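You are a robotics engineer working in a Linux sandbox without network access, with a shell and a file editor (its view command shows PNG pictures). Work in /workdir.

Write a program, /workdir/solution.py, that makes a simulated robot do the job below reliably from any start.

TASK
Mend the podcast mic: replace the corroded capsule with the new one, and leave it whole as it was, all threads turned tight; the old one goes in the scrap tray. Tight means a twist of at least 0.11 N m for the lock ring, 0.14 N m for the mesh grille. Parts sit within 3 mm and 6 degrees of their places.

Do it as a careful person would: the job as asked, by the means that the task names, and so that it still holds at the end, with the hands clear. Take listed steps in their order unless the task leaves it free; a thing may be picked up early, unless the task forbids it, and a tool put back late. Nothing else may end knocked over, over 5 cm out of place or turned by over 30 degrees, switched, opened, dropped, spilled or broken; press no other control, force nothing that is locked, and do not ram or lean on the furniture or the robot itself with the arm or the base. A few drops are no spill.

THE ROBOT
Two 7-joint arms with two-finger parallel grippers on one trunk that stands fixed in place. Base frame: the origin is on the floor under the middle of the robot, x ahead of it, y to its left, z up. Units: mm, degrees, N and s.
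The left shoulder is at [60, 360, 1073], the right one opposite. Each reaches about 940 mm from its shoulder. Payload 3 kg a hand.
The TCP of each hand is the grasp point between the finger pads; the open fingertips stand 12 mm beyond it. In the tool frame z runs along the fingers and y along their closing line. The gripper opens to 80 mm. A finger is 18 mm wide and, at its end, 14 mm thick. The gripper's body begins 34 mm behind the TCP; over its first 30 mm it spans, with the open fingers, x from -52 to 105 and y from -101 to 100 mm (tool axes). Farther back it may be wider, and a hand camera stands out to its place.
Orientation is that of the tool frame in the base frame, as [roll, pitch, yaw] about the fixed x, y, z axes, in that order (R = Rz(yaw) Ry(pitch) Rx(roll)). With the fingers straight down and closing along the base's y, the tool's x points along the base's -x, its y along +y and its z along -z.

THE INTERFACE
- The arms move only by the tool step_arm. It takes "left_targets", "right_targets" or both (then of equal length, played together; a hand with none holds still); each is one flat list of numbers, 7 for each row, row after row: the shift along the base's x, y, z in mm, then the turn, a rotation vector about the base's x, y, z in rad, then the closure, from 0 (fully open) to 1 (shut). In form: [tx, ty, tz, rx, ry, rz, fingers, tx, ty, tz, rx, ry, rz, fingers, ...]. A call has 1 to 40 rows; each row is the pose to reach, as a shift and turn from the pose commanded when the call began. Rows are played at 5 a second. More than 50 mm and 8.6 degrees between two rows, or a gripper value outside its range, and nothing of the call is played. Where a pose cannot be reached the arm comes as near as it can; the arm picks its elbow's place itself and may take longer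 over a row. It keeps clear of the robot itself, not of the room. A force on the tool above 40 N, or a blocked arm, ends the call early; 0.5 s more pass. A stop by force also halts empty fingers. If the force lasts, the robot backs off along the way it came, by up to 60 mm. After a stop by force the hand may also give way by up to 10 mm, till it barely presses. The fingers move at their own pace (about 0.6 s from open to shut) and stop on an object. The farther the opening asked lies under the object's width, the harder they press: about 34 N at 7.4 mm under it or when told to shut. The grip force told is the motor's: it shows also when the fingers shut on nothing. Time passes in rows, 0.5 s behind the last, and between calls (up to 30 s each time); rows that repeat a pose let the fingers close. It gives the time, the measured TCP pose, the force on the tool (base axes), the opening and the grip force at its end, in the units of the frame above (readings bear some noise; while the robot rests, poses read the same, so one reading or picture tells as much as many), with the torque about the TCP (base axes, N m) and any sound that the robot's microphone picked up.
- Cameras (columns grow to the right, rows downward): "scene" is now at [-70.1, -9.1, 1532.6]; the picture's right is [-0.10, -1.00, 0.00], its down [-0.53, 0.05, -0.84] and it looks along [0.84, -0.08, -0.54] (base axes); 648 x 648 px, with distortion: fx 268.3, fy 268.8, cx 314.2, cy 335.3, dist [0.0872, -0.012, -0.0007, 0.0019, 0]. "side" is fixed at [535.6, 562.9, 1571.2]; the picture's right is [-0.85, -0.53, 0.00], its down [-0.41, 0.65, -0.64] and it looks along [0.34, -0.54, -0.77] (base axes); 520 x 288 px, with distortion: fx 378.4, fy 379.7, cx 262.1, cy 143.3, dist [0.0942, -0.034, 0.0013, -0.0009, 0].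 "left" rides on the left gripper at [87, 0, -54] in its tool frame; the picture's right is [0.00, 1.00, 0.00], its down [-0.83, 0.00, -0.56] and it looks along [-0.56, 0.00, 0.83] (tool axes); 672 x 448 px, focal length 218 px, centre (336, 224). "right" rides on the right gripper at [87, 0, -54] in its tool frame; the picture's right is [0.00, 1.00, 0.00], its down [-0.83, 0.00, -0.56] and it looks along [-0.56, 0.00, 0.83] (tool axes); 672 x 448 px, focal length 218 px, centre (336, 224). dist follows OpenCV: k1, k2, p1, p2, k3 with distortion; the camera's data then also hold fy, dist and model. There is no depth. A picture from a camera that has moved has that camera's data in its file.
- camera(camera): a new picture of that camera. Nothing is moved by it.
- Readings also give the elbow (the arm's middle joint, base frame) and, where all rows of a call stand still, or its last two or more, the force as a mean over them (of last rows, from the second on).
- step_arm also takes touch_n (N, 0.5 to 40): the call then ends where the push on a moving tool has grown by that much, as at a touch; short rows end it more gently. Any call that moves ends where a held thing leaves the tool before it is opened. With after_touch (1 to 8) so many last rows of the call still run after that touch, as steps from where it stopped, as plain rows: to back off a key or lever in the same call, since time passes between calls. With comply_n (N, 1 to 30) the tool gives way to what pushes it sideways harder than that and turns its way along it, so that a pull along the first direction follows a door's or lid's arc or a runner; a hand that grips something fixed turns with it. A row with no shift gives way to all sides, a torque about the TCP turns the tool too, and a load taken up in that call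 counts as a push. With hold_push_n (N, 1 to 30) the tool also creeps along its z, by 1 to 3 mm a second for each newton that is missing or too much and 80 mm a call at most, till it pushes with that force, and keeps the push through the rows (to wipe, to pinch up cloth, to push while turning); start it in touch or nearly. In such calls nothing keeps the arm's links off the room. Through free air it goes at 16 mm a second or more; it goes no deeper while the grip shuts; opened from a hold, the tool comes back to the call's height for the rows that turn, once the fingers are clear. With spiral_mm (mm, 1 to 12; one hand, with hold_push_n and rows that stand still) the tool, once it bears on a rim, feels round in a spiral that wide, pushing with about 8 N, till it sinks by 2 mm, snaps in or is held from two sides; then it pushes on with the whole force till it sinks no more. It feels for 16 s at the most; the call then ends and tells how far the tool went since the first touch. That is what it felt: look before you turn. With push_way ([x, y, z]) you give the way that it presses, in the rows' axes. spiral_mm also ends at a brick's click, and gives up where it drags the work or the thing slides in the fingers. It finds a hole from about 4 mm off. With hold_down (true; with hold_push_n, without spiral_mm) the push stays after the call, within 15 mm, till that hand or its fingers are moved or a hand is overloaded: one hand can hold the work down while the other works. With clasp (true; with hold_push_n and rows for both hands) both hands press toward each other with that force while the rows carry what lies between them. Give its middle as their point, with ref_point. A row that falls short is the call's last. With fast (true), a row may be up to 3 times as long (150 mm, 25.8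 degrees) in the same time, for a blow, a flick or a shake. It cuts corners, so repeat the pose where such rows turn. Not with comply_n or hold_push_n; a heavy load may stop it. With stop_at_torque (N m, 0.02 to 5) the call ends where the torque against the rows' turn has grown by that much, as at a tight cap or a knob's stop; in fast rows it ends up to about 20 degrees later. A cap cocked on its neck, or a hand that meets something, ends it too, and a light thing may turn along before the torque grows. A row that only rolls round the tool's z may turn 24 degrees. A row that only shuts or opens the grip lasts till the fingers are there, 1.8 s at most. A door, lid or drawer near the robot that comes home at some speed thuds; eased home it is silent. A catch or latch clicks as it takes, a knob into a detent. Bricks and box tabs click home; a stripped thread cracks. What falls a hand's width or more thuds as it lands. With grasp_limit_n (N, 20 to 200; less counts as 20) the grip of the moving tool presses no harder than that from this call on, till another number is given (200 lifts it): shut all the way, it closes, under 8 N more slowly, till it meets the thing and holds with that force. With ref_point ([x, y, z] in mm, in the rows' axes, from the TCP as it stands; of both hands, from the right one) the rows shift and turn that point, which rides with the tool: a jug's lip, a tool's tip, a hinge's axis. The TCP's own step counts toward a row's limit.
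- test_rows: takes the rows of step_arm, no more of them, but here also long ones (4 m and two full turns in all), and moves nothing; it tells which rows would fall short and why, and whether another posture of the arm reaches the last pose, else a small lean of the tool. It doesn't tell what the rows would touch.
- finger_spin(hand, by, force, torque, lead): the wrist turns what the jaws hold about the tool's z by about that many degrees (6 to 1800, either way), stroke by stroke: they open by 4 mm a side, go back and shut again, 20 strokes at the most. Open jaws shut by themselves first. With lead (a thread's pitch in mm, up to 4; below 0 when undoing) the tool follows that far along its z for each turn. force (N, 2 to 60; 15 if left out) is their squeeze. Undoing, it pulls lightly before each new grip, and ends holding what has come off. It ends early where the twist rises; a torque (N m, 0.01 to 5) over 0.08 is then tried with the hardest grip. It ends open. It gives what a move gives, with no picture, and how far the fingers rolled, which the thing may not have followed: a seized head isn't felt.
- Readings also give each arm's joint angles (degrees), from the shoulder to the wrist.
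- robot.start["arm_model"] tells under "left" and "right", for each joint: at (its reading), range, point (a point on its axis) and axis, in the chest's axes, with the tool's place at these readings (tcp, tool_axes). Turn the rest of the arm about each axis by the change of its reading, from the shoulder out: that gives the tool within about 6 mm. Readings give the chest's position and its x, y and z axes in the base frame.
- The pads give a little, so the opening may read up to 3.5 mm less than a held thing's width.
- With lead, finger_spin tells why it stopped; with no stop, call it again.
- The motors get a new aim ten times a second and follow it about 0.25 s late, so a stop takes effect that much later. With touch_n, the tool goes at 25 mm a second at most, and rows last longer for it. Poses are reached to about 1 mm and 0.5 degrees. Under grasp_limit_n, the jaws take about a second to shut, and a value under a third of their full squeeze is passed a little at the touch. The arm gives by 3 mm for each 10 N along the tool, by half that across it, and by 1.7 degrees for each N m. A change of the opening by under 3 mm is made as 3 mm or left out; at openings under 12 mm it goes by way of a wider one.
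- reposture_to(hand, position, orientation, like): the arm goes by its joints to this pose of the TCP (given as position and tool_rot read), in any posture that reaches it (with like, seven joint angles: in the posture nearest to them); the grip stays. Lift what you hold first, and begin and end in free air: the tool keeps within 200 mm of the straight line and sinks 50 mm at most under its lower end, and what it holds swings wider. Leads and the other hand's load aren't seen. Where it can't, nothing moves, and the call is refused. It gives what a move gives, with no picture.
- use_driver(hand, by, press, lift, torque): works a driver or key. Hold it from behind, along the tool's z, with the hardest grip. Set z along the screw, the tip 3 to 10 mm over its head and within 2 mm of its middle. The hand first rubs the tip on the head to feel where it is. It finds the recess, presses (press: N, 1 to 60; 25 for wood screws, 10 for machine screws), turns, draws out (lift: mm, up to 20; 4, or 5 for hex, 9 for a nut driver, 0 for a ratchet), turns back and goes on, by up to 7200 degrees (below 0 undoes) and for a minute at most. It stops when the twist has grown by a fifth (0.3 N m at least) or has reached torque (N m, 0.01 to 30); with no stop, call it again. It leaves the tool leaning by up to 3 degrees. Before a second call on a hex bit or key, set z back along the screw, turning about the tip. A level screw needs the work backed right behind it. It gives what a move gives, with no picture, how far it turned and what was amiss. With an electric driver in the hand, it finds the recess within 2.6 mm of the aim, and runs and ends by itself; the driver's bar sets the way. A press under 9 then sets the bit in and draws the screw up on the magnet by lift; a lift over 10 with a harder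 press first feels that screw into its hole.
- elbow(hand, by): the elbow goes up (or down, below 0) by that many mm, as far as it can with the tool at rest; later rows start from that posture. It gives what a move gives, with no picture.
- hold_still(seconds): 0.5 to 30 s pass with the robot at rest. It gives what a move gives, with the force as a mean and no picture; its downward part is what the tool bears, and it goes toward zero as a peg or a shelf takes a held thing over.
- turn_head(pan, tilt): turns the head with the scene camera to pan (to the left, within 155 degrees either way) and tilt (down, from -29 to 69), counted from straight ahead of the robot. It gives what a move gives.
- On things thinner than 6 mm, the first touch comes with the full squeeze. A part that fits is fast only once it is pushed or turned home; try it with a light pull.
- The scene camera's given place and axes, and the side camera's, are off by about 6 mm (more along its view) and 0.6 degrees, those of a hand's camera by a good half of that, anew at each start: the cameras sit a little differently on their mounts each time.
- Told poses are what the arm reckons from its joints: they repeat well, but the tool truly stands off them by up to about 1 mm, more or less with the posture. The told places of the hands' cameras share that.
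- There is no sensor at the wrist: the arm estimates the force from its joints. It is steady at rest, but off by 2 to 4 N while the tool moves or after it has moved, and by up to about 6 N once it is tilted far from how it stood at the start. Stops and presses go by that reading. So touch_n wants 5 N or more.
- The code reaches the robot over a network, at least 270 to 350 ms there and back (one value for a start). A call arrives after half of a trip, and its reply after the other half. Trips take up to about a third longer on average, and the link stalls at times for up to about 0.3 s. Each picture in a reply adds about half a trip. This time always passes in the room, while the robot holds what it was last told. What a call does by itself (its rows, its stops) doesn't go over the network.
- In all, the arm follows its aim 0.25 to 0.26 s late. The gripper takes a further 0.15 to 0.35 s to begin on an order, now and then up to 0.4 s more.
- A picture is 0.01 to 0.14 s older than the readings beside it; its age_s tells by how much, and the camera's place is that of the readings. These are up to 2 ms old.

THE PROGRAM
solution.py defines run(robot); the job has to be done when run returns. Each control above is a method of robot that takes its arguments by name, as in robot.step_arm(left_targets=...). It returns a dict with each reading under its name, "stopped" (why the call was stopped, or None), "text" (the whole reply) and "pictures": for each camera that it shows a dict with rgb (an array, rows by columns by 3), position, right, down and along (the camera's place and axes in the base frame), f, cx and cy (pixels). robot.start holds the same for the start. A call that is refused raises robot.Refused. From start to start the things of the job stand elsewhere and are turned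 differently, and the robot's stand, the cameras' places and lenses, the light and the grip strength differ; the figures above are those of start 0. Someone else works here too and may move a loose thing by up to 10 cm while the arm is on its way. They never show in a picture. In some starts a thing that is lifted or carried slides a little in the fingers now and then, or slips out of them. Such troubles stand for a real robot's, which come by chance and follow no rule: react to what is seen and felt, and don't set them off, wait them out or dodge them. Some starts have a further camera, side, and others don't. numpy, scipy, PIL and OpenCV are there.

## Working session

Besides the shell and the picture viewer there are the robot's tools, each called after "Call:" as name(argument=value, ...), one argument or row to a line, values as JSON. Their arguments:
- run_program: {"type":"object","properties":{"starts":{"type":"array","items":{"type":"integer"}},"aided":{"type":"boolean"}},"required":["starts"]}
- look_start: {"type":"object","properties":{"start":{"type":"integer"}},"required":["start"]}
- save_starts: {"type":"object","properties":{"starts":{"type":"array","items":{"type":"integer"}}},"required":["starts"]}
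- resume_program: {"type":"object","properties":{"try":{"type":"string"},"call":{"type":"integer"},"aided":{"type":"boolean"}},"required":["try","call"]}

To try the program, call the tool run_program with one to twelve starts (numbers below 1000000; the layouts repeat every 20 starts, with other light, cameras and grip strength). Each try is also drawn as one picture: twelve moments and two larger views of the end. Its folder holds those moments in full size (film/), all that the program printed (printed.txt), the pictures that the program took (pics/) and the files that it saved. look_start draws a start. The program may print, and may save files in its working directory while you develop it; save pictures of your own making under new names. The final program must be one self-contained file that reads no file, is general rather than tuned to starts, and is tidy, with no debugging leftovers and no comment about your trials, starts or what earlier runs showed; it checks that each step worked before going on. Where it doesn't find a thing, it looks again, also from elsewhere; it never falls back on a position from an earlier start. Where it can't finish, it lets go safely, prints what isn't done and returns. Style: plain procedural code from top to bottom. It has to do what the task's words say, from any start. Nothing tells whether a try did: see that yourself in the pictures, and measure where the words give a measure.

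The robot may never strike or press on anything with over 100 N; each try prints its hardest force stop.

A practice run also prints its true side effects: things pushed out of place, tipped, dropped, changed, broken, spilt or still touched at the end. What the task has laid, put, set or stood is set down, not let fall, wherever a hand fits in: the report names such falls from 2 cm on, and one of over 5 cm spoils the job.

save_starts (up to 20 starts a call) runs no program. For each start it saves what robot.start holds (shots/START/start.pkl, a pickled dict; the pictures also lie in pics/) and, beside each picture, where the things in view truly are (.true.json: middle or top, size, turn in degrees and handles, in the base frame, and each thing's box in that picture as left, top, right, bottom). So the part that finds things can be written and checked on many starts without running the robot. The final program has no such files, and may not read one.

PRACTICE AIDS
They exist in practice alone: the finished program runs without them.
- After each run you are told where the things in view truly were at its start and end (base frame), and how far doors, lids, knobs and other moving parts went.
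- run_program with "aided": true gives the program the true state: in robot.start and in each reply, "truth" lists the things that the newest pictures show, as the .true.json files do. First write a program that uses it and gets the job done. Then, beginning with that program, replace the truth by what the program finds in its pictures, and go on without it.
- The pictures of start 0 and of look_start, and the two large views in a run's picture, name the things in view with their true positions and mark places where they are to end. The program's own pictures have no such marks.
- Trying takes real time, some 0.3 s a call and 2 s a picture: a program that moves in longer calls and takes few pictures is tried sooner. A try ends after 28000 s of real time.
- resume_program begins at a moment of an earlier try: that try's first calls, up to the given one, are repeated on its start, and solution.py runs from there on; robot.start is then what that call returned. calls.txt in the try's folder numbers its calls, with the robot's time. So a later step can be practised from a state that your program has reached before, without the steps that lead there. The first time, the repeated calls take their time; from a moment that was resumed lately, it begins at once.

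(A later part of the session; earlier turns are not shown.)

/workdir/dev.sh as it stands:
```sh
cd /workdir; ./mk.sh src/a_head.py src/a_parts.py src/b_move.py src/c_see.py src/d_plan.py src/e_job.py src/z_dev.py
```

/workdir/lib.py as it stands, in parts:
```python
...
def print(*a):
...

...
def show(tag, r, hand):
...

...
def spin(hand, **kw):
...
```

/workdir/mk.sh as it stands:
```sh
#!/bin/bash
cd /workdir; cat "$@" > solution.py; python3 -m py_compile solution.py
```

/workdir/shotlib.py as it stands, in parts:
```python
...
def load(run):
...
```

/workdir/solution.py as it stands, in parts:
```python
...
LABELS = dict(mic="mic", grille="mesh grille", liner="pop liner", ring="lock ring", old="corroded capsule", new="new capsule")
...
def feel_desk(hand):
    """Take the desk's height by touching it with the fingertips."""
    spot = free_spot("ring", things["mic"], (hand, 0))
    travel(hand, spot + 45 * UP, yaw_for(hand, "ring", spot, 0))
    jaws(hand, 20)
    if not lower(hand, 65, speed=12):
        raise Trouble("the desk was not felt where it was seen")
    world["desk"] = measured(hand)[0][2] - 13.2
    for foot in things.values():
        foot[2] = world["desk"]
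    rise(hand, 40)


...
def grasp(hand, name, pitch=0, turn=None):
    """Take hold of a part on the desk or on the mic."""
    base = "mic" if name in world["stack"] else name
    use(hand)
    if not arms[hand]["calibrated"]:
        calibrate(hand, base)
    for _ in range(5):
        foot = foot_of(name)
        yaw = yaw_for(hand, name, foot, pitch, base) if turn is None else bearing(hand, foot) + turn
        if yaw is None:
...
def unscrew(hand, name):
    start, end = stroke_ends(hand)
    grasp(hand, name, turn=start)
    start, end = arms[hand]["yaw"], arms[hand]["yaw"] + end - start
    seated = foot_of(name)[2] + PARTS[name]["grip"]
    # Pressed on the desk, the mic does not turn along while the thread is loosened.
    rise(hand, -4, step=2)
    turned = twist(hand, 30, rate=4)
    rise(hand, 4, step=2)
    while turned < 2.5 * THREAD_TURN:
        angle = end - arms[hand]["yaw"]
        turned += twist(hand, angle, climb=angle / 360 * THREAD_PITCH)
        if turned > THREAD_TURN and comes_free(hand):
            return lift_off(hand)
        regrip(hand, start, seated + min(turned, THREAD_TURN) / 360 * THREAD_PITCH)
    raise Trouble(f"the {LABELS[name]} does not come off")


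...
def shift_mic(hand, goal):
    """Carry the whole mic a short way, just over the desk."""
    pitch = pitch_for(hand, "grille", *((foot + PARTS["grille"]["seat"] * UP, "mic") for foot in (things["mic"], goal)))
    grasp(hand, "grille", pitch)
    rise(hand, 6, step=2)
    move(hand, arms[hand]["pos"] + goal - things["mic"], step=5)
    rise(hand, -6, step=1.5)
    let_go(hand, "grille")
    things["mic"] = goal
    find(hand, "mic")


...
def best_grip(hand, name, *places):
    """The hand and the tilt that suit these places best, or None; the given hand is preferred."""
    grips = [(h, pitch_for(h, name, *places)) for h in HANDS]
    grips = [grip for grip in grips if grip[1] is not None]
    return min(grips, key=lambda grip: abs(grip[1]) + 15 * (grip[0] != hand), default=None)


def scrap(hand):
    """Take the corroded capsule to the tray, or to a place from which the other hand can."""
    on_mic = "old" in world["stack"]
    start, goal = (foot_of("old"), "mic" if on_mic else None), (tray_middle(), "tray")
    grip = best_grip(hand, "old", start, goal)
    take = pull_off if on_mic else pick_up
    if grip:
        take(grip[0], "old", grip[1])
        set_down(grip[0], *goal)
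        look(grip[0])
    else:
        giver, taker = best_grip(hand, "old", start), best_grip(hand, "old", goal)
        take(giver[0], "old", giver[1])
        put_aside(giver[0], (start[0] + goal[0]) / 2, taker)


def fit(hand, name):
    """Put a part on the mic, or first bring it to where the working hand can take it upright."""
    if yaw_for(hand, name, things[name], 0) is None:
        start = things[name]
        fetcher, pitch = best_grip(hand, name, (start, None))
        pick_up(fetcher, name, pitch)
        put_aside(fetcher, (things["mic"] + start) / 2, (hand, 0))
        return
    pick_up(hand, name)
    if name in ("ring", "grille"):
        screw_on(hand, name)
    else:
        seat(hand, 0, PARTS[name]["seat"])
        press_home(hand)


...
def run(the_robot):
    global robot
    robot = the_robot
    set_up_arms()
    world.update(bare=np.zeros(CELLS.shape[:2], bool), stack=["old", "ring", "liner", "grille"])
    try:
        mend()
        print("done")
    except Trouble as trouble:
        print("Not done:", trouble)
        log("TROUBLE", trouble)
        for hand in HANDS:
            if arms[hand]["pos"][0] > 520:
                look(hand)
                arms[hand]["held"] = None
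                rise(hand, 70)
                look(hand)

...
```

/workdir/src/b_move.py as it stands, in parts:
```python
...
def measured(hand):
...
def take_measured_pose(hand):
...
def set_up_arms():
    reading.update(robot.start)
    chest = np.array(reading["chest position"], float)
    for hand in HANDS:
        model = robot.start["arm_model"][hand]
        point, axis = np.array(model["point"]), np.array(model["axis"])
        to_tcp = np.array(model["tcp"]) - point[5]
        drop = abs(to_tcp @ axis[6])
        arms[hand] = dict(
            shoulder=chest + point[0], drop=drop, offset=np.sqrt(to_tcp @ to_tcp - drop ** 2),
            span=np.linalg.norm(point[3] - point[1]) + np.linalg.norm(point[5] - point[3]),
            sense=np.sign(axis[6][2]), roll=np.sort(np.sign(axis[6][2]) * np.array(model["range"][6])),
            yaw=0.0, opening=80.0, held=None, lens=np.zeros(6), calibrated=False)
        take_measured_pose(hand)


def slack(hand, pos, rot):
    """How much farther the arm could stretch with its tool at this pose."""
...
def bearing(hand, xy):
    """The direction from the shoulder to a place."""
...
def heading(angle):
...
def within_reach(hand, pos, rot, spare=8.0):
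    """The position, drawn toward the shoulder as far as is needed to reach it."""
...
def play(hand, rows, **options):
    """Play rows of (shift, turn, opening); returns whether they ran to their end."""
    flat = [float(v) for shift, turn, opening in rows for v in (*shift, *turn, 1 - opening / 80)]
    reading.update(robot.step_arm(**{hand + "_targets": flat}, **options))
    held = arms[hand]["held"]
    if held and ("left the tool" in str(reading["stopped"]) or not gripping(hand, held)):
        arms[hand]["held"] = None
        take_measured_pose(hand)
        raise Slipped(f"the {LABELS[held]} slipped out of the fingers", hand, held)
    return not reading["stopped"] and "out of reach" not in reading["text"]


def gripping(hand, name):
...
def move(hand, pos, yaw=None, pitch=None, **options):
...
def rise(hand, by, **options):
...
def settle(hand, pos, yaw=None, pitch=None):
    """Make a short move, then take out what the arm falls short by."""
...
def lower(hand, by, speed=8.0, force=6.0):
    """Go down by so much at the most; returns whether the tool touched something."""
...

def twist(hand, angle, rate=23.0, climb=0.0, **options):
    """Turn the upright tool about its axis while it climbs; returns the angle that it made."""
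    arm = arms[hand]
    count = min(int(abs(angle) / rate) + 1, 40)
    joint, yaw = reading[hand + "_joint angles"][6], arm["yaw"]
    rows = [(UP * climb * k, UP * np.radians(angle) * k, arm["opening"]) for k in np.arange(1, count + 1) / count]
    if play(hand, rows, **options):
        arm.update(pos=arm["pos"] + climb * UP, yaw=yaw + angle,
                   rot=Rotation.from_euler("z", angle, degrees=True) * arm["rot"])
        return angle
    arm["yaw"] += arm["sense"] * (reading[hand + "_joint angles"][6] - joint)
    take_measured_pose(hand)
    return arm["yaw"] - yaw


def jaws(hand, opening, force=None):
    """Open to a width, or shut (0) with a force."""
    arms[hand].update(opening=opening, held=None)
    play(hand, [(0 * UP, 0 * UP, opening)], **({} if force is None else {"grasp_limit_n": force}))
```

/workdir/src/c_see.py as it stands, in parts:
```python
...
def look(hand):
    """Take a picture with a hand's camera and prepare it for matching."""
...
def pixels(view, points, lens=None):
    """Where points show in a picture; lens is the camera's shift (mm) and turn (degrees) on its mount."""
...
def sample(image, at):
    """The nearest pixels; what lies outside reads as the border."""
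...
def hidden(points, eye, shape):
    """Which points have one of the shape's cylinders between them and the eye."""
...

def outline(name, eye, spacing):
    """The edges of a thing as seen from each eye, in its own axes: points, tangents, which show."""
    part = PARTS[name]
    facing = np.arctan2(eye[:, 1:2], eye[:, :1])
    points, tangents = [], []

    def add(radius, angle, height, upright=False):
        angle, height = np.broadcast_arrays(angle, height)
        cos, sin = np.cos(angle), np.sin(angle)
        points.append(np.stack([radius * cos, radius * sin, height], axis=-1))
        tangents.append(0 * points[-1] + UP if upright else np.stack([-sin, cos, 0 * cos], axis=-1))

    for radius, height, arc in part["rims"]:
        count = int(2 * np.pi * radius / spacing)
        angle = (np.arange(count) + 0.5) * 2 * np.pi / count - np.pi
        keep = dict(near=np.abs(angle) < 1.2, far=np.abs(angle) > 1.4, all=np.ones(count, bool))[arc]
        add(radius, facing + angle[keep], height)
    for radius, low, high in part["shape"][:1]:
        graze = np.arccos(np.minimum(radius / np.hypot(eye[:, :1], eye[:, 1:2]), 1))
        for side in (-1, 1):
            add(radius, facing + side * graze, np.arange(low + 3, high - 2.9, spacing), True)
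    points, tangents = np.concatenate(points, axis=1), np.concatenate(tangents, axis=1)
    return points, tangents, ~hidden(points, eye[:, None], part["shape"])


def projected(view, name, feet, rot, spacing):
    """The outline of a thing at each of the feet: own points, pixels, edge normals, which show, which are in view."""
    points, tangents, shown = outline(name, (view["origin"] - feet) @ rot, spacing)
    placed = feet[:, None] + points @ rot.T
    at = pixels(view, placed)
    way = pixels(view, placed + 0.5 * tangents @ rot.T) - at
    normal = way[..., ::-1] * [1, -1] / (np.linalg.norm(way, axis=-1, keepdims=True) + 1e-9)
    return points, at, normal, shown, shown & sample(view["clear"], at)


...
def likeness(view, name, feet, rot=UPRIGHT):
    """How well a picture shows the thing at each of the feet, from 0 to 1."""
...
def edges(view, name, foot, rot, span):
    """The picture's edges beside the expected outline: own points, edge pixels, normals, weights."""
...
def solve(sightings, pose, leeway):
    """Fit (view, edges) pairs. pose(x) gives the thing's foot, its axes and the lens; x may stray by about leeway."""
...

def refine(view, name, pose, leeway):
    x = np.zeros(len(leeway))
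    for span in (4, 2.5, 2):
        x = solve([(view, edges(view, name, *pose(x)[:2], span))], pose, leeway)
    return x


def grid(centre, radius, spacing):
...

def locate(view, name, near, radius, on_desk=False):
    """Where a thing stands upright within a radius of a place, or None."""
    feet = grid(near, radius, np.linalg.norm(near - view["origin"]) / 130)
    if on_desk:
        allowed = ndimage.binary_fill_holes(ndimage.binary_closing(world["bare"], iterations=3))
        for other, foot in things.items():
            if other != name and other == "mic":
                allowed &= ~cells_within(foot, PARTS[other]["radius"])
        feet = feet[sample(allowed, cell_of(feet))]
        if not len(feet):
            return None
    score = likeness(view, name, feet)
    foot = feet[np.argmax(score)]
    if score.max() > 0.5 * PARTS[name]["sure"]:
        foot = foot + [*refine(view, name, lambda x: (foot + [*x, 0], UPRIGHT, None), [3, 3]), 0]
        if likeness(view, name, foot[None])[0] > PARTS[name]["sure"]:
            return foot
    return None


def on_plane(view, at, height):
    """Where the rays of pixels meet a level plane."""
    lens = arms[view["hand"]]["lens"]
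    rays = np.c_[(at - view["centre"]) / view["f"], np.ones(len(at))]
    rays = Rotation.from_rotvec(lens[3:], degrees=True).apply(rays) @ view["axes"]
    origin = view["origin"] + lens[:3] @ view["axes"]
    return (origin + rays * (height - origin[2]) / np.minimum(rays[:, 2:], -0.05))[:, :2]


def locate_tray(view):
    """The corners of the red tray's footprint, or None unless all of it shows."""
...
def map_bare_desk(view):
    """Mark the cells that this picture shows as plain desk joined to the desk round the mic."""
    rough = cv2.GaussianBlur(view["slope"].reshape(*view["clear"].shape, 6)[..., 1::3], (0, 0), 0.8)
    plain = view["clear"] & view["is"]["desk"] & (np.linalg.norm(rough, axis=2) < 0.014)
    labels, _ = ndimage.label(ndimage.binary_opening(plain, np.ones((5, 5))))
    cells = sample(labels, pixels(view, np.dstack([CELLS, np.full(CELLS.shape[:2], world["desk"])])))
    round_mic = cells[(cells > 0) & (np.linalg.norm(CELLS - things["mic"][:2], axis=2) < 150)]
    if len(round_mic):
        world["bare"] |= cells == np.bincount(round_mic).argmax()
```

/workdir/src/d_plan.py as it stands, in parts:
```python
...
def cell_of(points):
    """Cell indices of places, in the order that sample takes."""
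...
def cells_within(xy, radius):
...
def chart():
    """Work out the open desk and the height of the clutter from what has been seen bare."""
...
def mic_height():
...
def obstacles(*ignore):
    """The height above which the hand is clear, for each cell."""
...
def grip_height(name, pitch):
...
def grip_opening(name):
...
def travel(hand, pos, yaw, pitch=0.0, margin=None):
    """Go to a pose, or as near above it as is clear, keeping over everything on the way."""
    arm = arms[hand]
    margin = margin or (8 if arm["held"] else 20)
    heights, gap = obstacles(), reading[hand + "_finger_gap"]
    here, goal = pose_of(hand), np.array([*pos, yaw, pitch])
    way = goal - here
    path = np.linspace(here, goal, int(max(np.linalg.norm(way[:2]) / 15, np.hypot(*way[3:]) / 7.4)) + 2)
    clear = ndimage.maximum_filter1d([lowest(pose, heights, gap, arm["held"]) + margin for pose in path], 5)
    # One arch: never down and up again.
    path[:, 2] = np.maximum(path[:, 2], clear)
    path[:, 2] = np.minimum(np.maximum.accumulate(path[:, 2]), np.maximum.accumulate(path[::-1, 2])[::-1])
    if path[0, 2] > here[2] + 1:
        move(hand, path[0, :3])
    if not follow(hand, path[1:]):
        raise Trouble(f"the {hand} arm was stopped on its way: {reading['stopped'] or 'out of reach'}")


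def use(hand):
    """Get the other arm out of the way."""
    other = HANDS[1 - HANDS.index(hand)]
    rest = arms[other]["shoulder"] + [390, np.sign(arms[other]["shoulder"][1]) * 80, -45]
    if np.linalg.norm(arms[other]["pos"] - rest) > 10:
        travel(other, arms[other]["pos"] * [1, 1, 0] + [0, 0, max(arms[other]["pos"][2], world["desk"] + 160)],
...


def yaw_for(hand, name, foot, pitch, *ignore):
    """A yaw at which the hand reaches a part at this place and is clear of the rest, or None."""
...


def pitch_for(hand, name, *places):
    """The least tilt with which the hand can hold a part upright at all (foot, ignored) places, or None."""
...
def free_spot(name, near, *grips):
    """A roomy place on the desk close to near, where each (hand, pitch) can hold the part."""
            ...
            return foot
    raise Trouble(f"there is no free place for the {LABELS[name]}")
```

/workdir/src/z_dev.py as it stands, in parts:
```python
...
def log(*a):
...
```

```bash
cd /workdir; cp -r src src_v1; cat > src/a_head.py <<'E'
"""Replace the corroded capsule of a podcast mic.

The mic is taken apart from the top (grille, pop liner, lock ring, capsule) and
put together again in the reverse order. Lengths are in mm, angles in degrees.
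"""
import cv2
import numpy as np
from scipy import ndimage
from scipy.optimize import least_squares
from scipy.spatial.transform import Rotation

HANDS = ("left", "right")
DOWN = Rotation.from_euler("y", 180, degrees=True)
UP = np.array([0.0, 0.0, 1.0])
UPRIGHT = np.eye(3)
CELL = 5.0
CELLS = np.stack(np.meshgrid(np.arange(300, 1200, CELL), np.arange(-700, 850, CELL), indexing="ij"), axis=-1)

E
cat > src/a_parts.py <<'E'
GRIP = 30.0
TIGHT = 0.2
THREAD_TURN, THREAD_PITCH = 1080.0, 1.0
TRAY_SIZE, TRAY_HEIGHT, TRAY_FLOOR = np.array([100.0, 120.0]), 28.0, 4.0

# Each thing is round, and heights count from its foot.
#   shape: cylinders (radius, from, to)
#   rims:  circles (radius, height, +1 on a top face or -1 on a bottom face, whether all of it shows as an edge)
#   skin:  a colour and the band that has it (radius, from, to)
#   seat:  the height of its foot on the mic; grip: the TCP's height on it; gap: the opening that holds it
#   faint: the least contrast of its edges; sure: the likeness from which it counts as seen
CAPSULE = dict(shape=[(11, 12, 34), (13.5, 10, 12), (9, 0, 10)],
               rims=[(9, 0, -1, False), (13.5, 10, -1, False), (10.5, 34, 1, False)],
               radius=13.5, height=34, seat=46, grip=28, gap=21.9, faint=0.04, sure=0.3)
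PARTS = {
    "mic": dict(label="mic", shape=[(55, 2.5, 9.5), (24, 10, 98)], rims=[(55, 2.5, -1, False), (55, 9.5, 1, False)],
                skin=("black", 42, 10, 10), radius=55, height=12, faint=0.06, sure=0.3),
    "grille": dict(label="mesh grille", shape=[(23.5, 0, 58)], rims=[(24, 0, -1, False), (23, 58, 1, True)],
                   skin=("silver", 23, 10, 50), radius=24, height=60, seat=38, grip=58.5, gap=46.2,
                   faint=0.02, sure=0.25),
    "liner": dict(label="pop liner", shape=[(18.5, 0, 27)], rims=[(18.5, 0, -1, False), (18, 27.5, 1, False)],
                  skin=("blue", 18.5, 8, 26), radius=18.5, height=28, seat=62, grip=19, gap=36.8,
                  faint=0.04, sure=0.3),
    "ring": dict(label="lock ring", shape=[(18.4, 0, 14)],
                 rims=[(18.4, 0, -1, False), (18.4, 14, 1, True), (11.6, 14, 1, True)],
                 skin=("silver", 15, 14, 14), radius=18.5, height=14, seat=48, grip=14.5, gap=35.4,
                 faint=0.025, sure=0.3),
    "old": dict(CAPSULE, label="corroded capsule", skin=("brown", 11, 15, 30)),
    "new": dict(CAPSULE, label="new capsule", skin=("gold", 11, 15, 30)),
}
THREADED = ("ring", "grille")
MENDED = ["new", "ring", "liner", "grille"]

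robot = None
reading = {}   # the newest reply of a move
arms = {}      # per hand: its geometry, commanded pose, what it holds and its camera's correction
world = {}     # the desk's height and map, the tray, the parts that are on the mic
things = {}    # the foot of each thing that stands on the desk


class Trouble(Exception):
    """A step did not work and cannot be put right."""


class Slipped(Trouble):
    """A part is not where the hand held or left it."""


class Moved(Trouble):
    """A thing is no longer where the plan needs it."""

E
python3 - <<'E'
import re
s=open('src/b_move.py').read()
s=s.replace('''raise Slipped(f"the {LABELS[held]} slipped out of the fingers", hand, held)''','''raise Slipped(f"the {PARTS[held]['label']} slipped out of the fingers", hand, held)''')
a=s.index('def twist('); b=s.index('def jaws(')
s=s[:a]+'''def spin(hand, by, **options):
    """Turn the gripped part along its thread, stroke by stroke; returns the angle that the fingers made."""
    arm = arms[hand]
    joint = reading[hand + "_joint angles"][6]
    reading.update(robot.finger_spin(hand=hand, by=by, force=GRIP, lead=np.sign(by) * THREAD_PITCH, **options))
    arm["yaw"] += arm["sense"] * (reading[hand + "_joint angles"][6] - joint)
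    take_measured_pose(hand)
    arm["pitch"] = 0.0
    if "still held" not in str(reading["stopped"]):
        arm.update(held=None, opening=reading[hand + "_finger_gap"])
    return abs(float(reading["fingers rolled"]))


'''+s[b:]
open('src/b_move.py','w').write(s)

s=open('src/c_see.py').read()
a=s.index('def outline('); b=s.index('def projected(')
s=s[:a]+'''def outline(name, eye, spacing):
    """The edges of a thing as seen from each eye, in its own axes: points, tangents, which show."""
    part = PARTS[name]
    facing = np.arctan2(eye[:, 1:2], eye[:, :1])
    points, tangents, shown = [], [], []

    def add(radius, angle, height, shows, upright=False):
        angle, height, shows = np.broadcast_arrays(angle, height, shows)
        cos, sin = np.cos(angle), np.sin(angle)
        points.append(np.stack([radius * cos, radius * sin, height], axis=-1))
        tangents.append(0 * points[-1] + UP if upright else np.stack([-sin, cos, 0 * cos], axis=-1))
        shown.append(shows)

    for radius, height, face, whole in part["rims"]:
        count = int(2 * np.pi * radius / spacing)
        angle = (np.arange(count) + 0.5) * 2 * np.pi / count - np.pi
        face_shows = (eye[:, 2:] - height) * face > 0
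        add(radius, facing + angle, height, np.where(face_shows, whole | (abs(angle) > 1.4), abs(angle) < 1.2))
    radius, low, high = part["shape"][0]
    graze = np.arccos(np.minimum(radius / np.hypot(eye[:, :1], eye[:, 1:2]), 1))
    for side in (-1, 1):
        add(radius, facing + side * graze, np.arange(low + 3, high - 2.9, spacing), graze > 0, True)
    points, tangents, shown = (np.concatenate(a, axis=1) for a in (points, tangents, shown))
    return points, tangents, shown & ~hidden(points, eye[:, None], part["shape"])


'''+s[b:]
a=s.index('def locate('); b=s.index('def on_plane(')
s=s[:a]+'''def locate(view, name, near, radius):
    """Where a thing stands upright within a radius of a place, or None."""
    feet = grid(near, radius, np.linalg.norm(near - view["origin"]) / 130)
    score = likeness(view, name, feet)
    foot = feet[np.argmax(score)]
    if score.max() > 0.5 * PARTS[name]["sure"]:
        foot = foot + [*refine([view], name, lambda x: (foot + [*x, 0], UPRIGHT, None), [3, 3]), 0]
        if likeness(view, name, foot[None])[0] > PARTS[name]["sure"]:
            return foot
    return None


def locate_anywhere(views, name, near):
    """Where on the desk at least two views agree that a thing stands upright, or None."""
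    part = PARTS[name]
    feet = grid(near, 350, 2.0)
    desk = ndimage.binary_dilation(ndimage.binary_fill_holes(world["bare"]), iterations=8)
    if name != "mic":
        desk &= ~cells_within(things["mic"], PARTS["mic"]["radius"])
    feet = feet[sample(desk, cell_of(feet))]
    for view in views:
        feet = feet[~sample(view["bare"], pixels(view, feet + part["height"] / 2 * UP))]
    if len(feet):
        score = np.sort([likeness(view, name, feet) for view in views], axis=0)[-2]
        foot = feet[np.argmax(score)]
        found = [foot for foot in (locate(view, name, foot, 4) for view in views) if foot is not None]
        if len(found) >= 2:
            return np.median(found, axis=0)
    return None


'''+s[b:]
s=s.replace('''def refine(view, name, pose, leeway):
    x = np.zeros(len(leeway))
    for span in (4, 2.5, 2):
        x = solve([(view, edges(view, name, *pose(x)[:2], span))], pose, leeway)''','''def refine(views, name, pose, leeway):
    x = np.zeros(len(leeway))
    for span in (4, 2.5, 2):
        x = solve([(view, edges(view, name, *pose(x)[:2], span)) for view in views], pose, leeway)''')
s=s.replace('''    if len(round_mic):
        world["bare"] |= cells == np.bincount(round_mic).argmax()''','''    desk = np.bincount(round_mic).argmax() if len(round_mic) else -1
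    view["bare"] = labels == desk
    world["bare"] |= cells == desk''')
open('src/c_see.py','w').write(s)

s=open('src/d_plan.py').read()
s=s.replace("{LABELS[name]}","{PARTS[name]['label']}")
s=s.replace('''    heights, gap = obstacles(), reading[hand + "_finger_gap"]
''','''    heights, gap = obstacles(), reading[hand + "_finger_gap"]
    if not arm["held"]:
        # Someone may have moved the mic, so an empty hand keeps above its top everywhere.
        heights = np.maximum(heights, world["desk"] + mic_height())
''')
a=s.index('def use('); b=s.index('def yaw_for(')
s=s[:a]+'''def park(hand):
    """Get an arm out of the way."""
    arm = arms[hand]
    rest = arm["shoulder"] + [390, np.sign(arm["shoulder"][1]) * 80, -45]
    if np.linalg.norm(arm["pos"] - rest) > 10:
        travel(hand, np.maximum(arm["pos"], [0, -np.inf, world["desk"] + 160]), arm["yaw"], arm["pitch"])
        travel(hand, rest, 0.0)


def other(hand):
    return HANDS[1 - HANDS.index(hand)]


'''+s[b:]
open('src/d_plan.py','w').write(s)
E
cat > src/e_job.py <<'E'


# ---------------------------------------------------------------- finding the things

def survey():
    """Find the mic and the tray from above the desk's front, and map the desk."""
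    middle = (arms["left"]["pos"][1] + arms["right"]["pos"][1]) / 2
    views = []
    for ahead, aside in ((600, 0), (540, 130), (540, -130), (650, 0)):
        # The hand that leads the way goes first, so that the two keep apart.
        for hand in HANDS[::1 if aside >= 0 else -1]:
            move(hand, [ahead, middle + aside + 180 * np.sign(arms[hand]["shoulder"][1]), 980], 0, 15)
        views += [look(hand) for hand in HANDS]
        if "mic" not in things:
            best = 0.7
            for height in range(668, 813, 12):
                feet = grid(np.array([750, middle, height]), 450, 4)
                score = sum(likeness(view, "mic", feet) for view in views[-2:])
                if score.max() > best:
                    best, things["mic"], world["desk"] = score.max(), feet[np.argmax(score)], height
        if "mic" in things:
            for view in views:
                map_bare_desk(view)
            trays = [tray for tray in map(locate_tray, views) if tray is not None]
            if trays:
                world["tray"] = max(trays, key=lambda tray: cv2.contourArea(tray.astype(np.float32)))
                return chart()
    raise Trouble("the mic and the scrap tray were not both found")


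def views_round(hand, place):
    """Look at the desk round a place from one vantage after another."""
    for ahead, aside, turn in ((0, 0, 0), (0, 0, -165), (0, 0, 80), (0, 0, -80), (-140, 0, 0), (-60, 150, 0),
                               (-60, 150, -90), (-60, -150, 0), (-60, -150, 90), (-140, 0, -165), (0, 0, -30)):
        way = bearing(hand, place)
        pos = within_reach(hand, place + ahead * heading(way) + aside * heading(way + 90) + 190 * UP, DOWN, 20)
        travel(hand, pos, bearing(hand, pos) + turn * arms[hand]["sense"])
        view = look(hand)
        map_bare_desk(view)
        yield view


def search(hand, name, near, views=()):
    """Look round until two views agree on where a thing stands."""
    views, more = list(views), views_round(hand, near)
    while True:
        foot = locate_anywhere(views[-4:], name, near) if len(views) >= 2 else None
        if foot is not None:
            things[name] = foot
            return chart()
        views.append(next(more, None))
        if views[-1] is None:
            raise Trouble(f"the {PARTS[name]['label']} was not found")


def in_place(hand, name, view=None):
    """Update where a thing stands; returns whether it was about where it was thought to be."""
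    foot = locate(view or look(hand), name, things[name], 12)
    if foot is None:
        search(hand, name, things[name])
        return False
    things[name] = foot
    return True


def feel_desk(hand):
    """Take the desk's height by touching it with the fingertips."""
    for _ in range(3):
        spot = free_spot("ring", things["mic"], (hand, 0))
        travel(hand, spot + 140 * UP, bearing(hand, spot))
        foot = locate(look(hand), "mic", things["mic"], 130)
        log('feel', foot)
        if foot is None or np.linalg.norm(foot - things["mic"]) < 25:
            break
        things["mic"] = foot
    travel(hand, spot + 140 * UP, yaw_for(hand, "ring", spot, 0))
    jaws(hand, 20)
    lower(hand, arms[hand]["pos"][2] - spot[2] - 40, speed=25, force=8)
    if not lower(hand, 60, speed=12):
        raise Trouble("the desk was not felt where it was seen")
    world["desk"] = measured(hand)[0][2] - 13.2
    for foot in things.values():
        foot[2] = world["desk"]
    rise(hand, 40)
    jaws(hand, 80)


def calibrate(hand, name):
    """Work out how the hand's camera sits on its mount from several views of one thing; returns the views."""
    for _ in range(3):
        sightings = []
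        for turn, height in ((0, 190), (-165, 150), (80, 160), (-60, 135)):
            pos = within_reach(hand, things[name] + height * UP, DOWN, 15)
            travel(hand, pos, bearing(hand, pos) + turn * arms[hand]["sense"])
            view = look(hand)
            foot = locate(view, name, things[name], 25 if sightings else 125)
            if foot is not None:
                things[name] = foot
                foot = foot + refine([view], name, lambda x: (foot + x, UPRIGHT, None), [3, 3, 3])
                sightings.append((view, edges(view, name, foot, UPRIGHT, 2)))
        if len(sightings) >= 3:
            x = solve(sightings, lambda x: (things[name] + [*x[:2], 0], UPRIGHT, x[2:]),
                      [30, 30, 3, 3, 3, 0.3, 0.3, 0.3])
            things[name], arms[hand]["lens"] = things[name] + [*x[:2], 0], x[2:]
            views = [view for view, _ in sightings]
            checks = [locate(view, name, things[name], 4) for view in views]
            if all(foot is not None and np.linalg.norm(foot - things[name]) < 1.2 for foot in checks):
                arms[hand]["calibrated"] = True
                for view in views:
                    map_bare_desk(view)
                chart()
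                return views
            arms[hand]["lens"] = np.zeros(6)
    raise Trouble(f"the {hand} camera's views of the {PARTS[name]['label']} do not agree")


def in_hand(hand, view):
    """How the held part sits in the fingers: its shift ahead and up, its lean, its shift aside."""
    name = arms[hand]["held"]
    pos, rot = measured(hand)
    ahead, axis = heading(arms[hand]["yaw"]), rot.apply([0, 1, 0])
    drop = grip_height(name, arms[hand]["pitch"])

    def pose(x):
        lean = Rotation.from_rotvec(axis * x[2], degrees=True)
        return pos + x[0] * ahead + x[1] * UP + x[3] * axis - lean.apply(drop * UP), lean.as_matrix(), None

    x = refine([view], name, pose, [2, 2, 2, 0.5])
    return pose(x)[0], x


# ---------------------------------------------------------------- handling the parts

def foot_of(name):
    return things["mic"] + PARTS[name]["seat"] * UP if name in world["stack"] else things[name]


def grip(hand, name):
    jaws(hand, 0, GRIP)
    arms[hand]["held"] = name if gripping(hand, name) else None
    return arms[hand]["held"]


def grasp(hand, name, pitch=0):
    """Take hold of a part on the desk or on the mic."""
    part, base = PARTS[name], "mic" if name in world["stack"] else name
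    park(other(hand))
    if not arms[hand]["calibrated"]:
        calibrate(hand, base)
    for _ in range(6):
        yaw = yaw_for(hand, name, foot_of(name), pitch, base)
        if yaw is None:
            raise Moved(f"the {part['label']} is out of this grip's reach")
        travel(hand, foot_of(name) + (part["height"] + 35) * UP, yaw, pitch)
        jaws(hand, grip_opening(name))
        if not in_place(hand, base):
            continue
        if base != "mic":
            move(hand, foot_of(name) + (part["height"] + 60) * UP)
            if not in_place(hand, base):
                continue
        goal = foot_of(name) + grip_height(name, pitch) * UP
        move(hand, goal + (part["height"] - part["grip"] + 22) * UP)
        touched = lower(hand, arms[hand]["pos"][2] - goal[2], speed=25, force=10)
        seen = None if touched else locate(look(hand), base, things[base], 6)
        if seen is not None and np.linalg.norm(seen - things[base]) < 3:
            settle(hand, goal)
            if grip(hand, name):
                return
            jaws(hand, grip_opening(name))
    raise Trouble(f"the {part['label']} could not be gripped")


def pick_up(hand, name, pitch=0):
    grasp(hand, name, pitch)
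    in_hand(hand, look(hand))
    del things[name]
    rise(hand, 12, step=6)


def let_go(hand, name):
    jaws(hand, PARTS[name]["gap"] + 14)
    rise(hand, PARTS[name]["height"] - PARTS[name]["grip"] + 45, step=15)


def carry(hand, foot, *ignore):
    """Bring the held part over a place."""
    name, pitch = arms[hand]["held"], round(arms[hand]["pitch"])
    travel(hand, foot + (grip_height(name, pitch) + 10) * UP, yaw_for(hand, name, foot, pitch, *ignore), pitch)


def set_down(hand, foot):
    """Lower the held part until it stands, and let it go."""
    name = arms[hand]["held"]
    goal = foot[2] + grip_height(name, arms[hand]["pitch"])
    in_hand(hand, look(hand))
    if arms[hand]["pos"][2] > goal + 12:
        lower(hand, arms[hand]["pos"][2] - goal - 8, speed=25, force=8)
    if not lower(hand, arms[hand]["pos"][2] - goal + 10):
        raise Trouble(f"nothing bore the {PARTS[name]['label']} where it was to stand")
    let_go(hand, name)


def put_aside(hand, near, *grips):
    name = arms[hand]["held"]
    foot = free_spot(name, near, (hand, round(arms[hand]["pitch"])), *grips)
    carry(hand, foot)
    set_down(hand, foot)
    things[name] = foot
    in_place(hand, name)


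def mic_lifted(hand):
    """Whether the mic hangs from the held part."""
    lift = refine([look(hand)], "mic", lambda x: (things["mic"] + 2 * UP + x, UPRIGHT, None), [3, 3, 5])[2] + 2
    log('lift', lift)
    return lift > 2.5


def lift_off(hand):
    name = arms[hand]["held"]
    world["stack"].remove(name)
    height = world["desk"] + mic_height() + grip_height(name, arms[hand]["pitch"]) + 10
    rise(hand, height - arms[hand]["pos"][2], step=6)


def unscrew(hand, name):
    for _ in range(3):
        grasp(hand, name)
        # Pressed on the desk, the mic does not turn along while the thread is loosened.
        rise(hand, -8, step=2)
        move(hand, arms[hand]["pos"], arms[hand]["yaw"] + 30)
        rise(hand, 8, step=2)
        turned = 0
        while turned < 1.3 * THREAD_TURN:
            turned += max(spin(hand, -720), 100)
            if "come off" in str(reading["stopped"]):
                arms[hand].update(held=name, opening=0)
                if not mic_lifted(hand):
                    return lift_off(hand)
                lower(hand, 15, force=12)
        let_go(hand, name)
    raise Trouble(f"the {PARTS[name]['label']} does not come off its thread")


def pull_off(hand, name, pitch=0):
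    """Ease a part off the mic, slowly enough that the mic stays down."""
    grasp(hand, name, pitch)
    start, aim = measured(hand)[0][2], arms[hand]["pos"]
    for _ in range(8):
        rise(hand, 1, step=0.3)
        if measured(hand)[0][2] > start + 1.5:
            break
    move(hand, aim + 8 * UP, step=1)
    if mic_lifted(hand):
        move(hand, aim, step=2)
        raise Trouble(f"the {PARTS[name]['label']} is stuck")
    lift_off(hand)


def seat(hand):
    """Carry the held part over the mic and lower it into its place, or onto the start of its thread."""
    name = arms[hand]["held"]
    part = PARTS[name]
    goal = world["desk"] + part["seat"] + part["grip"] + (name in THREADED) * THREAD_TURN / 360 * THREAD_PITCH
    for _ in range(4):
        travel(hand, things["mic"] + (mic_height() + part["grip"] + 8) * UP, bearing(hand, things["mic"]), margin=2)
        view = look(hand)
        if not in_place(hand, "mic", view):
            continue
        in_hand(hand, view)
        settle(hand, np.array([*things["mic"][:2], arms[hand]["pos"][2]]))
        before = np.inf
        while True:
            lower(hand, arms[hand]["pos"][2] - goal + 6, force=5)
            above = measured(hand)[0][2] - goal
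            log('seat', name, above)
            if above < 2.5:
                world["stack"].append(name)
                world["fast"] = False
                return
            if above > before - 1:
                break
            before = above
            play(hand, [(0 * UP, 0 * UP, 0)] * 2, hold_push_n=6, spiral_mm=3)
            take_measured_pose(hand)
            rise(hand, 1)
    raise Trouble(f"the {part['label']} does not go onto the mic")


def press_home(hand, name):
    rise(hand, -8, step=1)
    rise(hand, 8, step=2)
    let_go(hand, name)


def screw_tight(hand, name):
    """Run the held part down its thread, then turn it until the wrist feels the full twist."""
    rise(hand, -1.5, step=2)
    turned = 0
    while turned < THREAD_TURN - 60:
        turned += max(spin(hand, THREAD_TURN - 40 - turned, torque=TIGHT), 1)
        if "twist" in str(reading["stopped"]):
            break
    log('turned', turned)
    let_go(hand, name)
    grasp(hand, name)
    for _ in range(8):
        # Pressed on the desk, the mic does not turn along.
        rise(hand, -6, step=2)
        last = spin(hand, 80, torque=TIGHT)
        if "torque asked" in str(reading["stopped"]) and last < 6:
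            return let_go(hand, name)
        if not grip(hand, name):
            break
    raise Trouble(f"the {PARTS[name]['label']} does not come tight")


def make_fast(hand, name):
    if not arms[hand]["held"]:
        grasp(hand, name)
    (screw_tight if name in THREADED else press_home)(hand, name)
    view = look(hand)
    in_place(hand, "mic", view)
    foot = locate(view, name, foot_of(name), 3)
    log('check', name, foot, foot is not None and refine([view], name, lambda x: (foot_of(name) + x * UP, UPRIGHT, None), [5]))
    world["fast"] = True


def shift_mic(hand, goal):
    """Carry the whole mic a short way, just over the desk."""
    pitch = pitch_for(hand, "grille", *((foot + PARTS["grille"]["seat"] * UP, "mic") for foot in (things["mic"], goal)))
    grasp(hand, "grille", pitch)
    rise(hand, 8, step=2)
    move(hand, arms[hand]["pos"] + goal - things["mic"], step=5)
    rise(hand, -8, step=1.5)
    let_go(hand, "grille")
    things["mic"] = goal
    in_place(hand, "mic")


def tray_middle():
    return np.array([*world["tray"].mean(axis=0), world["desk"] + TRAY_FLOOR])


def over_tray(hand):
    """Whether the picture shows the tray's red all round the place below the held part."""
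    view = look(hand)
    at = pixels(view, np.array([tray_middle() + 28 * heading(angle) for angle in range(0, 360, 15)]))
    share = sample(view["is"]["red"], at)[sample(view["clear"], at)].mean()
    log('red', share)
    return share > 0.7


def find_tray(hand):
    for view in views_round(hand, tray_middle()):
        tray = locate_tray(view)
        if tray is not None:
            world["tray"] = tray
            return chart()
    raise Trouble("the scrap tray was not found")


def best_grip(hand, name, *places):
    """The hand and the tilt that suit these places best, or None; the given hand is preferred."""
    grips = [(h, pitch_for(h, name, *places)) for h in HANDS]
    grips = [grip for grip in grips if grip[1] is not None]
    return min(grips, key=lambda grip: abs(grip[1]) + 15 * (grip[0] != hand), default=None)


def scrap(hand):
    """Take the corroded capsule to the tray, or to a place from which the other hand can."""
    on_mic = "old" in world["stack"]
    start, goal = (foot_of("old"), "mic" if on_mic else None), (tray_middle(), "tray")
    direct = best_grip(hand, "old", start, goal)
    hand, pitch = direct or best_grip(hand, "old", start)
    (pull_off if on_mic else pick_up)(hand, "old", pitch)
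    if not direct:
        return put_aside(hand, (start[0] + goal[0]) / 2, best_grip(hand, "old", goal))
    carry(hand, *goal)
    if not over_tray(hand):
        put_aside(hand, start[0])
        return find_tray(hand)
    set_down(hand, goal[0])
    log('check old', locate(look(hand), "old", goal[0], 15))


def fit(hand, name):
    """Put a part on the mic, or first bring it to where the working hand can take it upright."""
    start = things[name]
    if yaw_for(hand, name, start, 0) is None:
        fetcher, pitch = best_grip(hand, name, (start, None))
        pick_up(fetcher, name, pitch)
        put_aside(fetcher, (things["mic"] + start) / 2, (hand, 0))
    else:
        pick_up(hand, name)
        seat(hand)


def recover(hand, name):
    where = arms[hand]["pos"]
    look(hand)
    jaws(hand, 80)
    rise(hand, 60)
    view = look(hand)
    if name in world["stack"]:
        world["stack"].remove(name)
    if locate(view, name, things["mic"] + PARTS[name]["seat"] * UP, 4) is not None:
        world["stack"].append(name)
        world["fast"] = False
        return
    search(hand, name, np.array([*where[:2], world["desk"]]))


def mend():
    survey()
    hand = max(HANDS, key=lambda h: slack(h, things["mic"], DOWN))
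    park(other(hand))
    feel_desk(hand)
    search(hand, "new", things["mic"], calibrate(hand, "mic"))
    stack, home = world["stack"], None
    for _ in range(50):
        try:
            near = within_reach(hand, things["mic"] + 60 * UP, DOWN, 25) - 60 * UP
            if np.linalg.norm(near - things["mic"]) > 8 and "old" in stack and "grille" in stack:
                home = things["mic"]
                shift_mic(hand, near)
            elif "old" in stack and stack[-1] != "old":
                (unscrew if stack[-1] in THREADED else pull_off)(hand, stack[-1])
                put_aside(hand, things["mic"])
            elif "old" in stack or "old" in things:
                scrap(hand)
            elif stack and not world["fast"]:
                make_fast(hand, stack[-1])
            elif stack != MENDED:
                fit(hand, MENDED[len(stack)])
            elif home is not None:
                shift_mic(hand, home)
                home = None
            else:
                break
        except Slipped as slip:
            log("SLIP", slip)
            recover(*slip.args[1:])
        except Moved as moved:
            log("MOVED", moved)
    look(hand)
    park(hand)


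def run(the_robot):
    global robot
    robot = the_robot
    set_up_arms()
    world.update(bare=np.zeros(CELLS.shape[:2], bool), stack=["old", "ring", "liner", "grille"], fast=True)
    try:
        mend()
        print("done")
    except Trouble as trouble:
        print("Not done:", trouble)
        log("TROUBLE", trouble)
        for hand in HANDS:
            if arms[hand]["pos"][0] > 520:
                look(hand)
                arms[hand]["held"] = None
                rise(hand, 70)
                look(hand)
E
./dev.sh; cat > rs.py <<'E'
#!/usr/bin/env python3
# run summary: rs.py 032
import sys,glob,re,pickle,numpy as np
N={'podcast mic': 'mic', 'new capsule': 'new', 'corroded capsule': 'old', 'pop liner': 'liner', 'lock ring': 'ring', 'mesh grille': 'grille', 'scrap tray': 'tray'}
for d in sorted(glob.glob(f'/workdir/runs/{sys.argv[1]}*'),key=lambda d:int(d.split('start')[1])):
    L=open(d+'/log.txt').read().split('\n')
    S=pickle.load(open(d+'/shots.pkl','rb'))
    first,last,ev={},{},[]
    for s in S:
        for t in s['truth'] or []:
            n=N.get(t['name'])
            if not n: continue
            if n in last and n in('mic','tray','new') and s['held']!=n and not (n=='new' and ('new' in s['stack'] or 'new' not in s['things'])):
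                m=np.linalg.norm(np.array(t['centre'][:2])-last[n]['centre'][:2])
                if m>12 and not any(b in ('shift_mic','put_aside') for b in s['by']): ev.append(f"{n} moved {m:.0f}@{s['call']}")
            first.setdefault(n,t); last[n]=t
    n=0
    for l in L:
        m=re.match(r'#(\d+) ',l)
        if m: n=int(m.group(1))
        if re.match('SLIP|MOVED|TROUBLE|CRASH|SLID|FALLEN',l): ev.append(f'{l[:70]}@{n}')
    o=open(d+'/printed.txt').read().strip().split('\n')[-1][:60]
    if last:
        mic=last['mic']
        hs=' '.join(f"{k}{last[k]['centre'][2]:.0f}" + (f"/t{last[k]['tilt']}" if last[k]['tilt'] else '') for k in('new','ring','liner','grille','old') if k in last)
        print(d.split('start')[1],o,'|',hs,'| mic d%.0f y%+.0f'%(np.linalg.norm(np.array(mic['centre'])-first['mic']['centre']),(mic['yaw']-first['mic']['yaw']+180)%360-180),'| calls',n,'|',ev or '')
    else: print(d.split('start')[1],o,'| calls',n,ev or '')
E
chmod +x rs.py
```

```text
(no output)
```

Call:
run_program(
  starts=[2,4,5,7],
  aided=true,
)

```text
start 2: the program crashed; ended at 449 s after 133 calls; force stops 0; side effects: none; picture: runs/032_start2/film.png
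truly, at the start (base frame, mm): podcast mic middle [759.0, 85.0, 768.0], turned -73.0 degrees; new capsule middle [884.0, 78.0, 757.0], turned 177.0 degrees; pop liner middle [759.0, 85.0, 816.0], turned -73.0 degrees; lock ring middle [759.0, 85.0, 795.0], turned -73.0 degrees; mesh grille middle [759.0, 85.0, 808.0], turned -73.0 degrees; pod scrap top [810.0, -80.0, 744.0], turned -90.0 degrees; pink keycap middle [700.0, 412.0, 746.0], turned -90.0 degrees; cream keycap middle [675.0, 460.0, 746.0], turned -90.0 degrees; pink keycap middle [725.0, 460.0, 746.0], turned -90.0 degrees; cream keycap middle [750.0, 412.0, 746.0], turned -90.0 degrees; black knob middle [670.0, 565.0, 748.0], turned -90.0 degrees; scrap tray middle [810.0, -80.0, 754.0], turned -90.0 degrees; cream keycap middle [775.0, 460.0, 746.0], turned -90.0 degrees; cream keycap middle [800.0, 412.0, 746.0], turned -90.0 degrees; black knob middle [670.0, 620.0, 748.0], turned -90.0 degrees; teal keycap middle [825.0, 460.0, 746.0], turned -90.0 degrees
truly, at the end (base frame, mm): podcast mic middle [759.0, 85.0, 768.0], turned -73.0 degrees; new capsule middle [884.0, 78.0, 757.0], turned 177.0 degrees; pop liner middle [646.0, 5.0, 754.0], turned -52.0 degrees; lock ring middle [776.0, 225.0, 747.0], turned 124.0 degrees; mesh grille middle [645.0, 165.0, 770.0], turned -65.0 degrees; corroded capsule middle [808.0, -81.0, 761.0], turned -99.0 degrees; pod scrap top [810.0, -80.0, 744.0], turned -90.0 degrees; scrap tray middle [810.0, -80.0, 754.0], turned -90.0 degrees; microphone leaflet middle [1029.0, 70.0, 873.0], turned -90.0 degrees; cream keycap middle [675.0, 460.0, 746.0], turned -90.0 degrees; black knob middle [670.0, 565.0, 748.0], turned -90.0 degrees; pink keycap middle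 [700.0, 412.0, 746.0], turned -90.0 degrees; pink keycap middle [725.0, 460.0, 746.0], turned -90.0 degrees; black knob middle [670.0, 620.0, 748.0], turned -90.0 degrees; cream keycap middle [750.0, 412.0, 746.0], turned -90.0 degrees; cream keycap middle [775.0, 460.0, 746.0], turned -90.0 degrees
Traceback (most recent call last):
  File "solution.py", line 1145, in run
    _run(_Spy(r))
    ~~~~^^^^^^^^^
  File "solution.py", line 1078, in run
    mend()
    ~~~~^^
  File "solution.py", line 1057, in mend
    fit(hand, MENDED[len(stack)])
    ~~~^^^^^^^^^^^^^^^^^^^^^^^^^^
  File "solution.py", line 1013, in fit
    fetcher, pitch = best_grip(hand, name, (start, None))
    ^^^^^^^^^^^^^^
TypeError: cannot unpack non-iterable NoneType object

start 4: the program ran to its end; ended at 848 s after 268 calls; force stops 0; side effects: none; picture: runs/032_start4/film.png
truly, at the start (base frame, mm): podcast mic middle [764.0, 191.0, 768.0], turned -101.0 degrees; new capsule middle [787.0, 62.0, 757.0], turned -7.0 degrees; pop liner middle [764.0, 191.0, 816.0], turned -101.0 degrees; lock ring middle [764.0, 191.0, 795.0], turned -101.0 degrees; mesh grille middle [764.0, 191.0, 808.0], turned -101.0 degrees; pod scrap top [810.0, -30.0, 744.0], turned -90.0 degrees; pink keycap middle [700.0, 462.0, 746.0], turned -90.0 degrees; cream keycap middle [675.0, 510.0, 746.0], turned -90.0 degrees; scrap tray middle [810.0, -30.0, 754.0], turned -90.0 degrees; cream keycap middle [750.0, 462.0, 746.0], turned -90.0 degrees; pink keycap middle [725.0, 510.0, 746.0], turned -90.0 degrees
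truly, at the end (base frame, mm): podcast mic middle [763.0, 191.0, 768.0], turned -110.0 degrees; new capsule middle [763.0, 191.0, 803.0], turned -83.0 degrees; pop liner middle [763.0, 191.0, 816.0], turned -102.0 degrees; lock ring middle [763.0, 191.0, 795.0], turned -112.0 degrees; mesh grille middle [763.0, 191.0, 808.0], turned -98.0 degrees; corroded capsule middle [809.0, -30.0, 761.0], turned -115.0 degrees; pod scrap top [811.0, -30.0, 744.0], turned -90.0 degrees; cream keycap middle [675.0, 510.0, 746.0], turned -90.0 degrees; pink keycap middle [700.0, 462.0, 746.0], turned -90.0 degrees; black knob middle [670.0, 615.0, 748.0], turned -90.0 degrees; pink keycap middle [725.0, 510.0, 746.0], turned -90.0 degrees; cream keycap middle [750.0, 462.0, 746.0], turned -90.0 degrees; black knob middle [670.0, 670.0, 748.0], turned -90.0 degrees; cream keycap middle [775.0, 510.0, 746.0], turned -90.0 degrees
done

start 5: the program ran to its end; ended at 890 s after 266 calls; force stops 0; side effects: none; picture: runs/032_start5/film.png
truly, at the start (base frame, mm): podcast mic middle [731.0, 110.0, 768.0], turned -45.0 degrees; new capsule middle [810.0, 275.0, 757.0], turned 118.0 degrees; pop liner middle [731.0, 110.0, 816.0], turned -45.0 degrees; lock ring middle [731.0, 110.0, 795.0], turned -45.0 degrees; mesh grille middle [731.0, 110.0, 808.0], turned -45.0 degrees; pod scrap top [810.0, -80.0, 744.0], turned -90.0 degrees; scrap tray middle [810.0, -80.0, 754.0], turned -90.0 degrees; cream keycap middle [675.0, 460.0, 746.0], turned -90.0 degrees; pink keycap middle [700.0, 412.0, 746.0], turned -90.0 degrees; pink keycap middle [725.0, 460.0, 746.0], turned -90.0 degrees; cream keycap middle [750.0, 412.0, 746.0], turned -90.0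 degrees; black knob middle [670.0, 565.0, 748.0], turned -90.0 degrees
truly, at the end (base frame, mm): podcast mic middle [728.0, 113.0, 768.0], turned -34.0 degrees; new capsule middle [728.0, 114.0, 803.0], turned 92.0 degrees; pop liner middle [728.0, 113.0, 816.0], turned -27.0 degrees; lock ring middle [728.0, 113.0, 795.0], turned -63.0 degrees; mesh grille middle [728.0, 113.0, 808.0], turned 174.0 degrees; corroded capsule middle [804.0, -84.0, 761.0], turned -37.0 degrees; pod scrap top [810.0, -80.0, 744.0], turned -90.0 degrees; cream keycap middle [675.0, 460.0, 746.0], turned -90.0 degrees; black knob middle [670.0, 565.0, 748.0], turned -90.0 degrees; pink keycap middle [700.0, 412.0, 746.0], turned -90.0 degrees; pink keycap middle [725.0, 460.0, 746.0], turned -90.0 degrees; black knob middle [670.0, 620.0, 748.0], turned -90.0 degrees; cream keycap middle [750.0, 412.0, 746.0], turned -90.0 degrees; cream keycap middle [775.0, 460.0, 746.0], turned -90.0 degrees
done

start 7: the program ran to its end; ended at 966 s after 313 calls; force stops 0; side effects: none; picture: runs/032_start7/film.png
truly, at the start (base frame, mm): podcast mic middle [809.0, -107.0, 768.0], turned -126.0 degrees; new capsule middle [807.0, 79.0, 757.0], turned -21.0 degrees; pop liner middle [809.0, -107.0, 816.0], turned -126.0 degrees; mesh grille middle [809.0, -107.0, 808.0], turned -126.0 degrees; pod scrap top [810.0, -280.0, 744.0], turned -90.0 degrees; cream keycap middle [675.0, 260.0, 746.0], turned -90.0 degrees; pink keycap middle [700.0, 212.0, 746.0], turned -90.0 degrees; pink keycap middle [725.0, 260.0, 746.0], turned -90.0 degrees; black knob middle [670.0, 365.0, 748.0], turned -90.0 degrees; cream keycap middle [750.0, 212.0, 746.0], turned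 -90.0 degrees; cream keycap middle [775.0, 260.0, 746.0], turned -90.0 degrees; black knob middle [670.0, 420.0, 748.0], turned -90.0 degrees; cream keycap middle [800.0, 212.0, 746.0], turned -90.0 degrees; scrap tray middle [810.0, -280.0, 754.0], turned -90.0 degrees; teal keycap middle [825.0, 260.0, 746.0], turned -90.0 degrees
truly, at the end (base frame, mm): podcast mic middle [809.0, -107.0, 768.0], turned -116.0 degrees; new capsule middle [809.0, -107.0, 803.0], turned -67.0 degrees; pop liner middle [810.0, -105.0, 816.0], turned -112.0 degrees; lock ring middle [809.0, -107.0, 795.0], turned 41.0 degrees; mesh grille middle [809.0, -107.0, 808.0], turned -97.0 degrees; corroded capsule middle [812.0, -279.0, 761.0], turned -125.0 degrees; pod scrap top [810.0, -280.0, 744.0], turned -90.0 degrees; black knob middle [670.0, 420.0, 748.0], turned -90.0 degrees; black knob middle [670.0, 365.0, 748.0], turned -90.0 degrees; cream keycap middle [675.0, 260.0, 746.0], turned -90.0 degrees; keypad base middle [760.0, 465.0, 757.0], turned -90.0 degrees; pink keycap middle [725.0, 260.0, 746.0], turned -90.0 degrees; pink keycap middle [700.0, 212.0, 746.0], turned -90.0 degrees
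done
```

```bash
cd /workdir; ./rs.py 032
```

```text
2 TypeError: cannot unpack non-iterable NoneType object | new757 ring747 liner754 grille770 old761 | mic d0 y+0 | calls 133 | ['CRASH Traceback (most recent call last):@133']
4 done | new803 ring795 liner816 grille808 old761 | mic d1 y-9 | calls 268 | 
5 done | new803 ring795 liner816 grille808 old761 | mic d4 y+11 | calls 266 | 
7 done | new803 ring795 liner816 grille808 old761 | mic d0 y+10 | calls 313 | 
```

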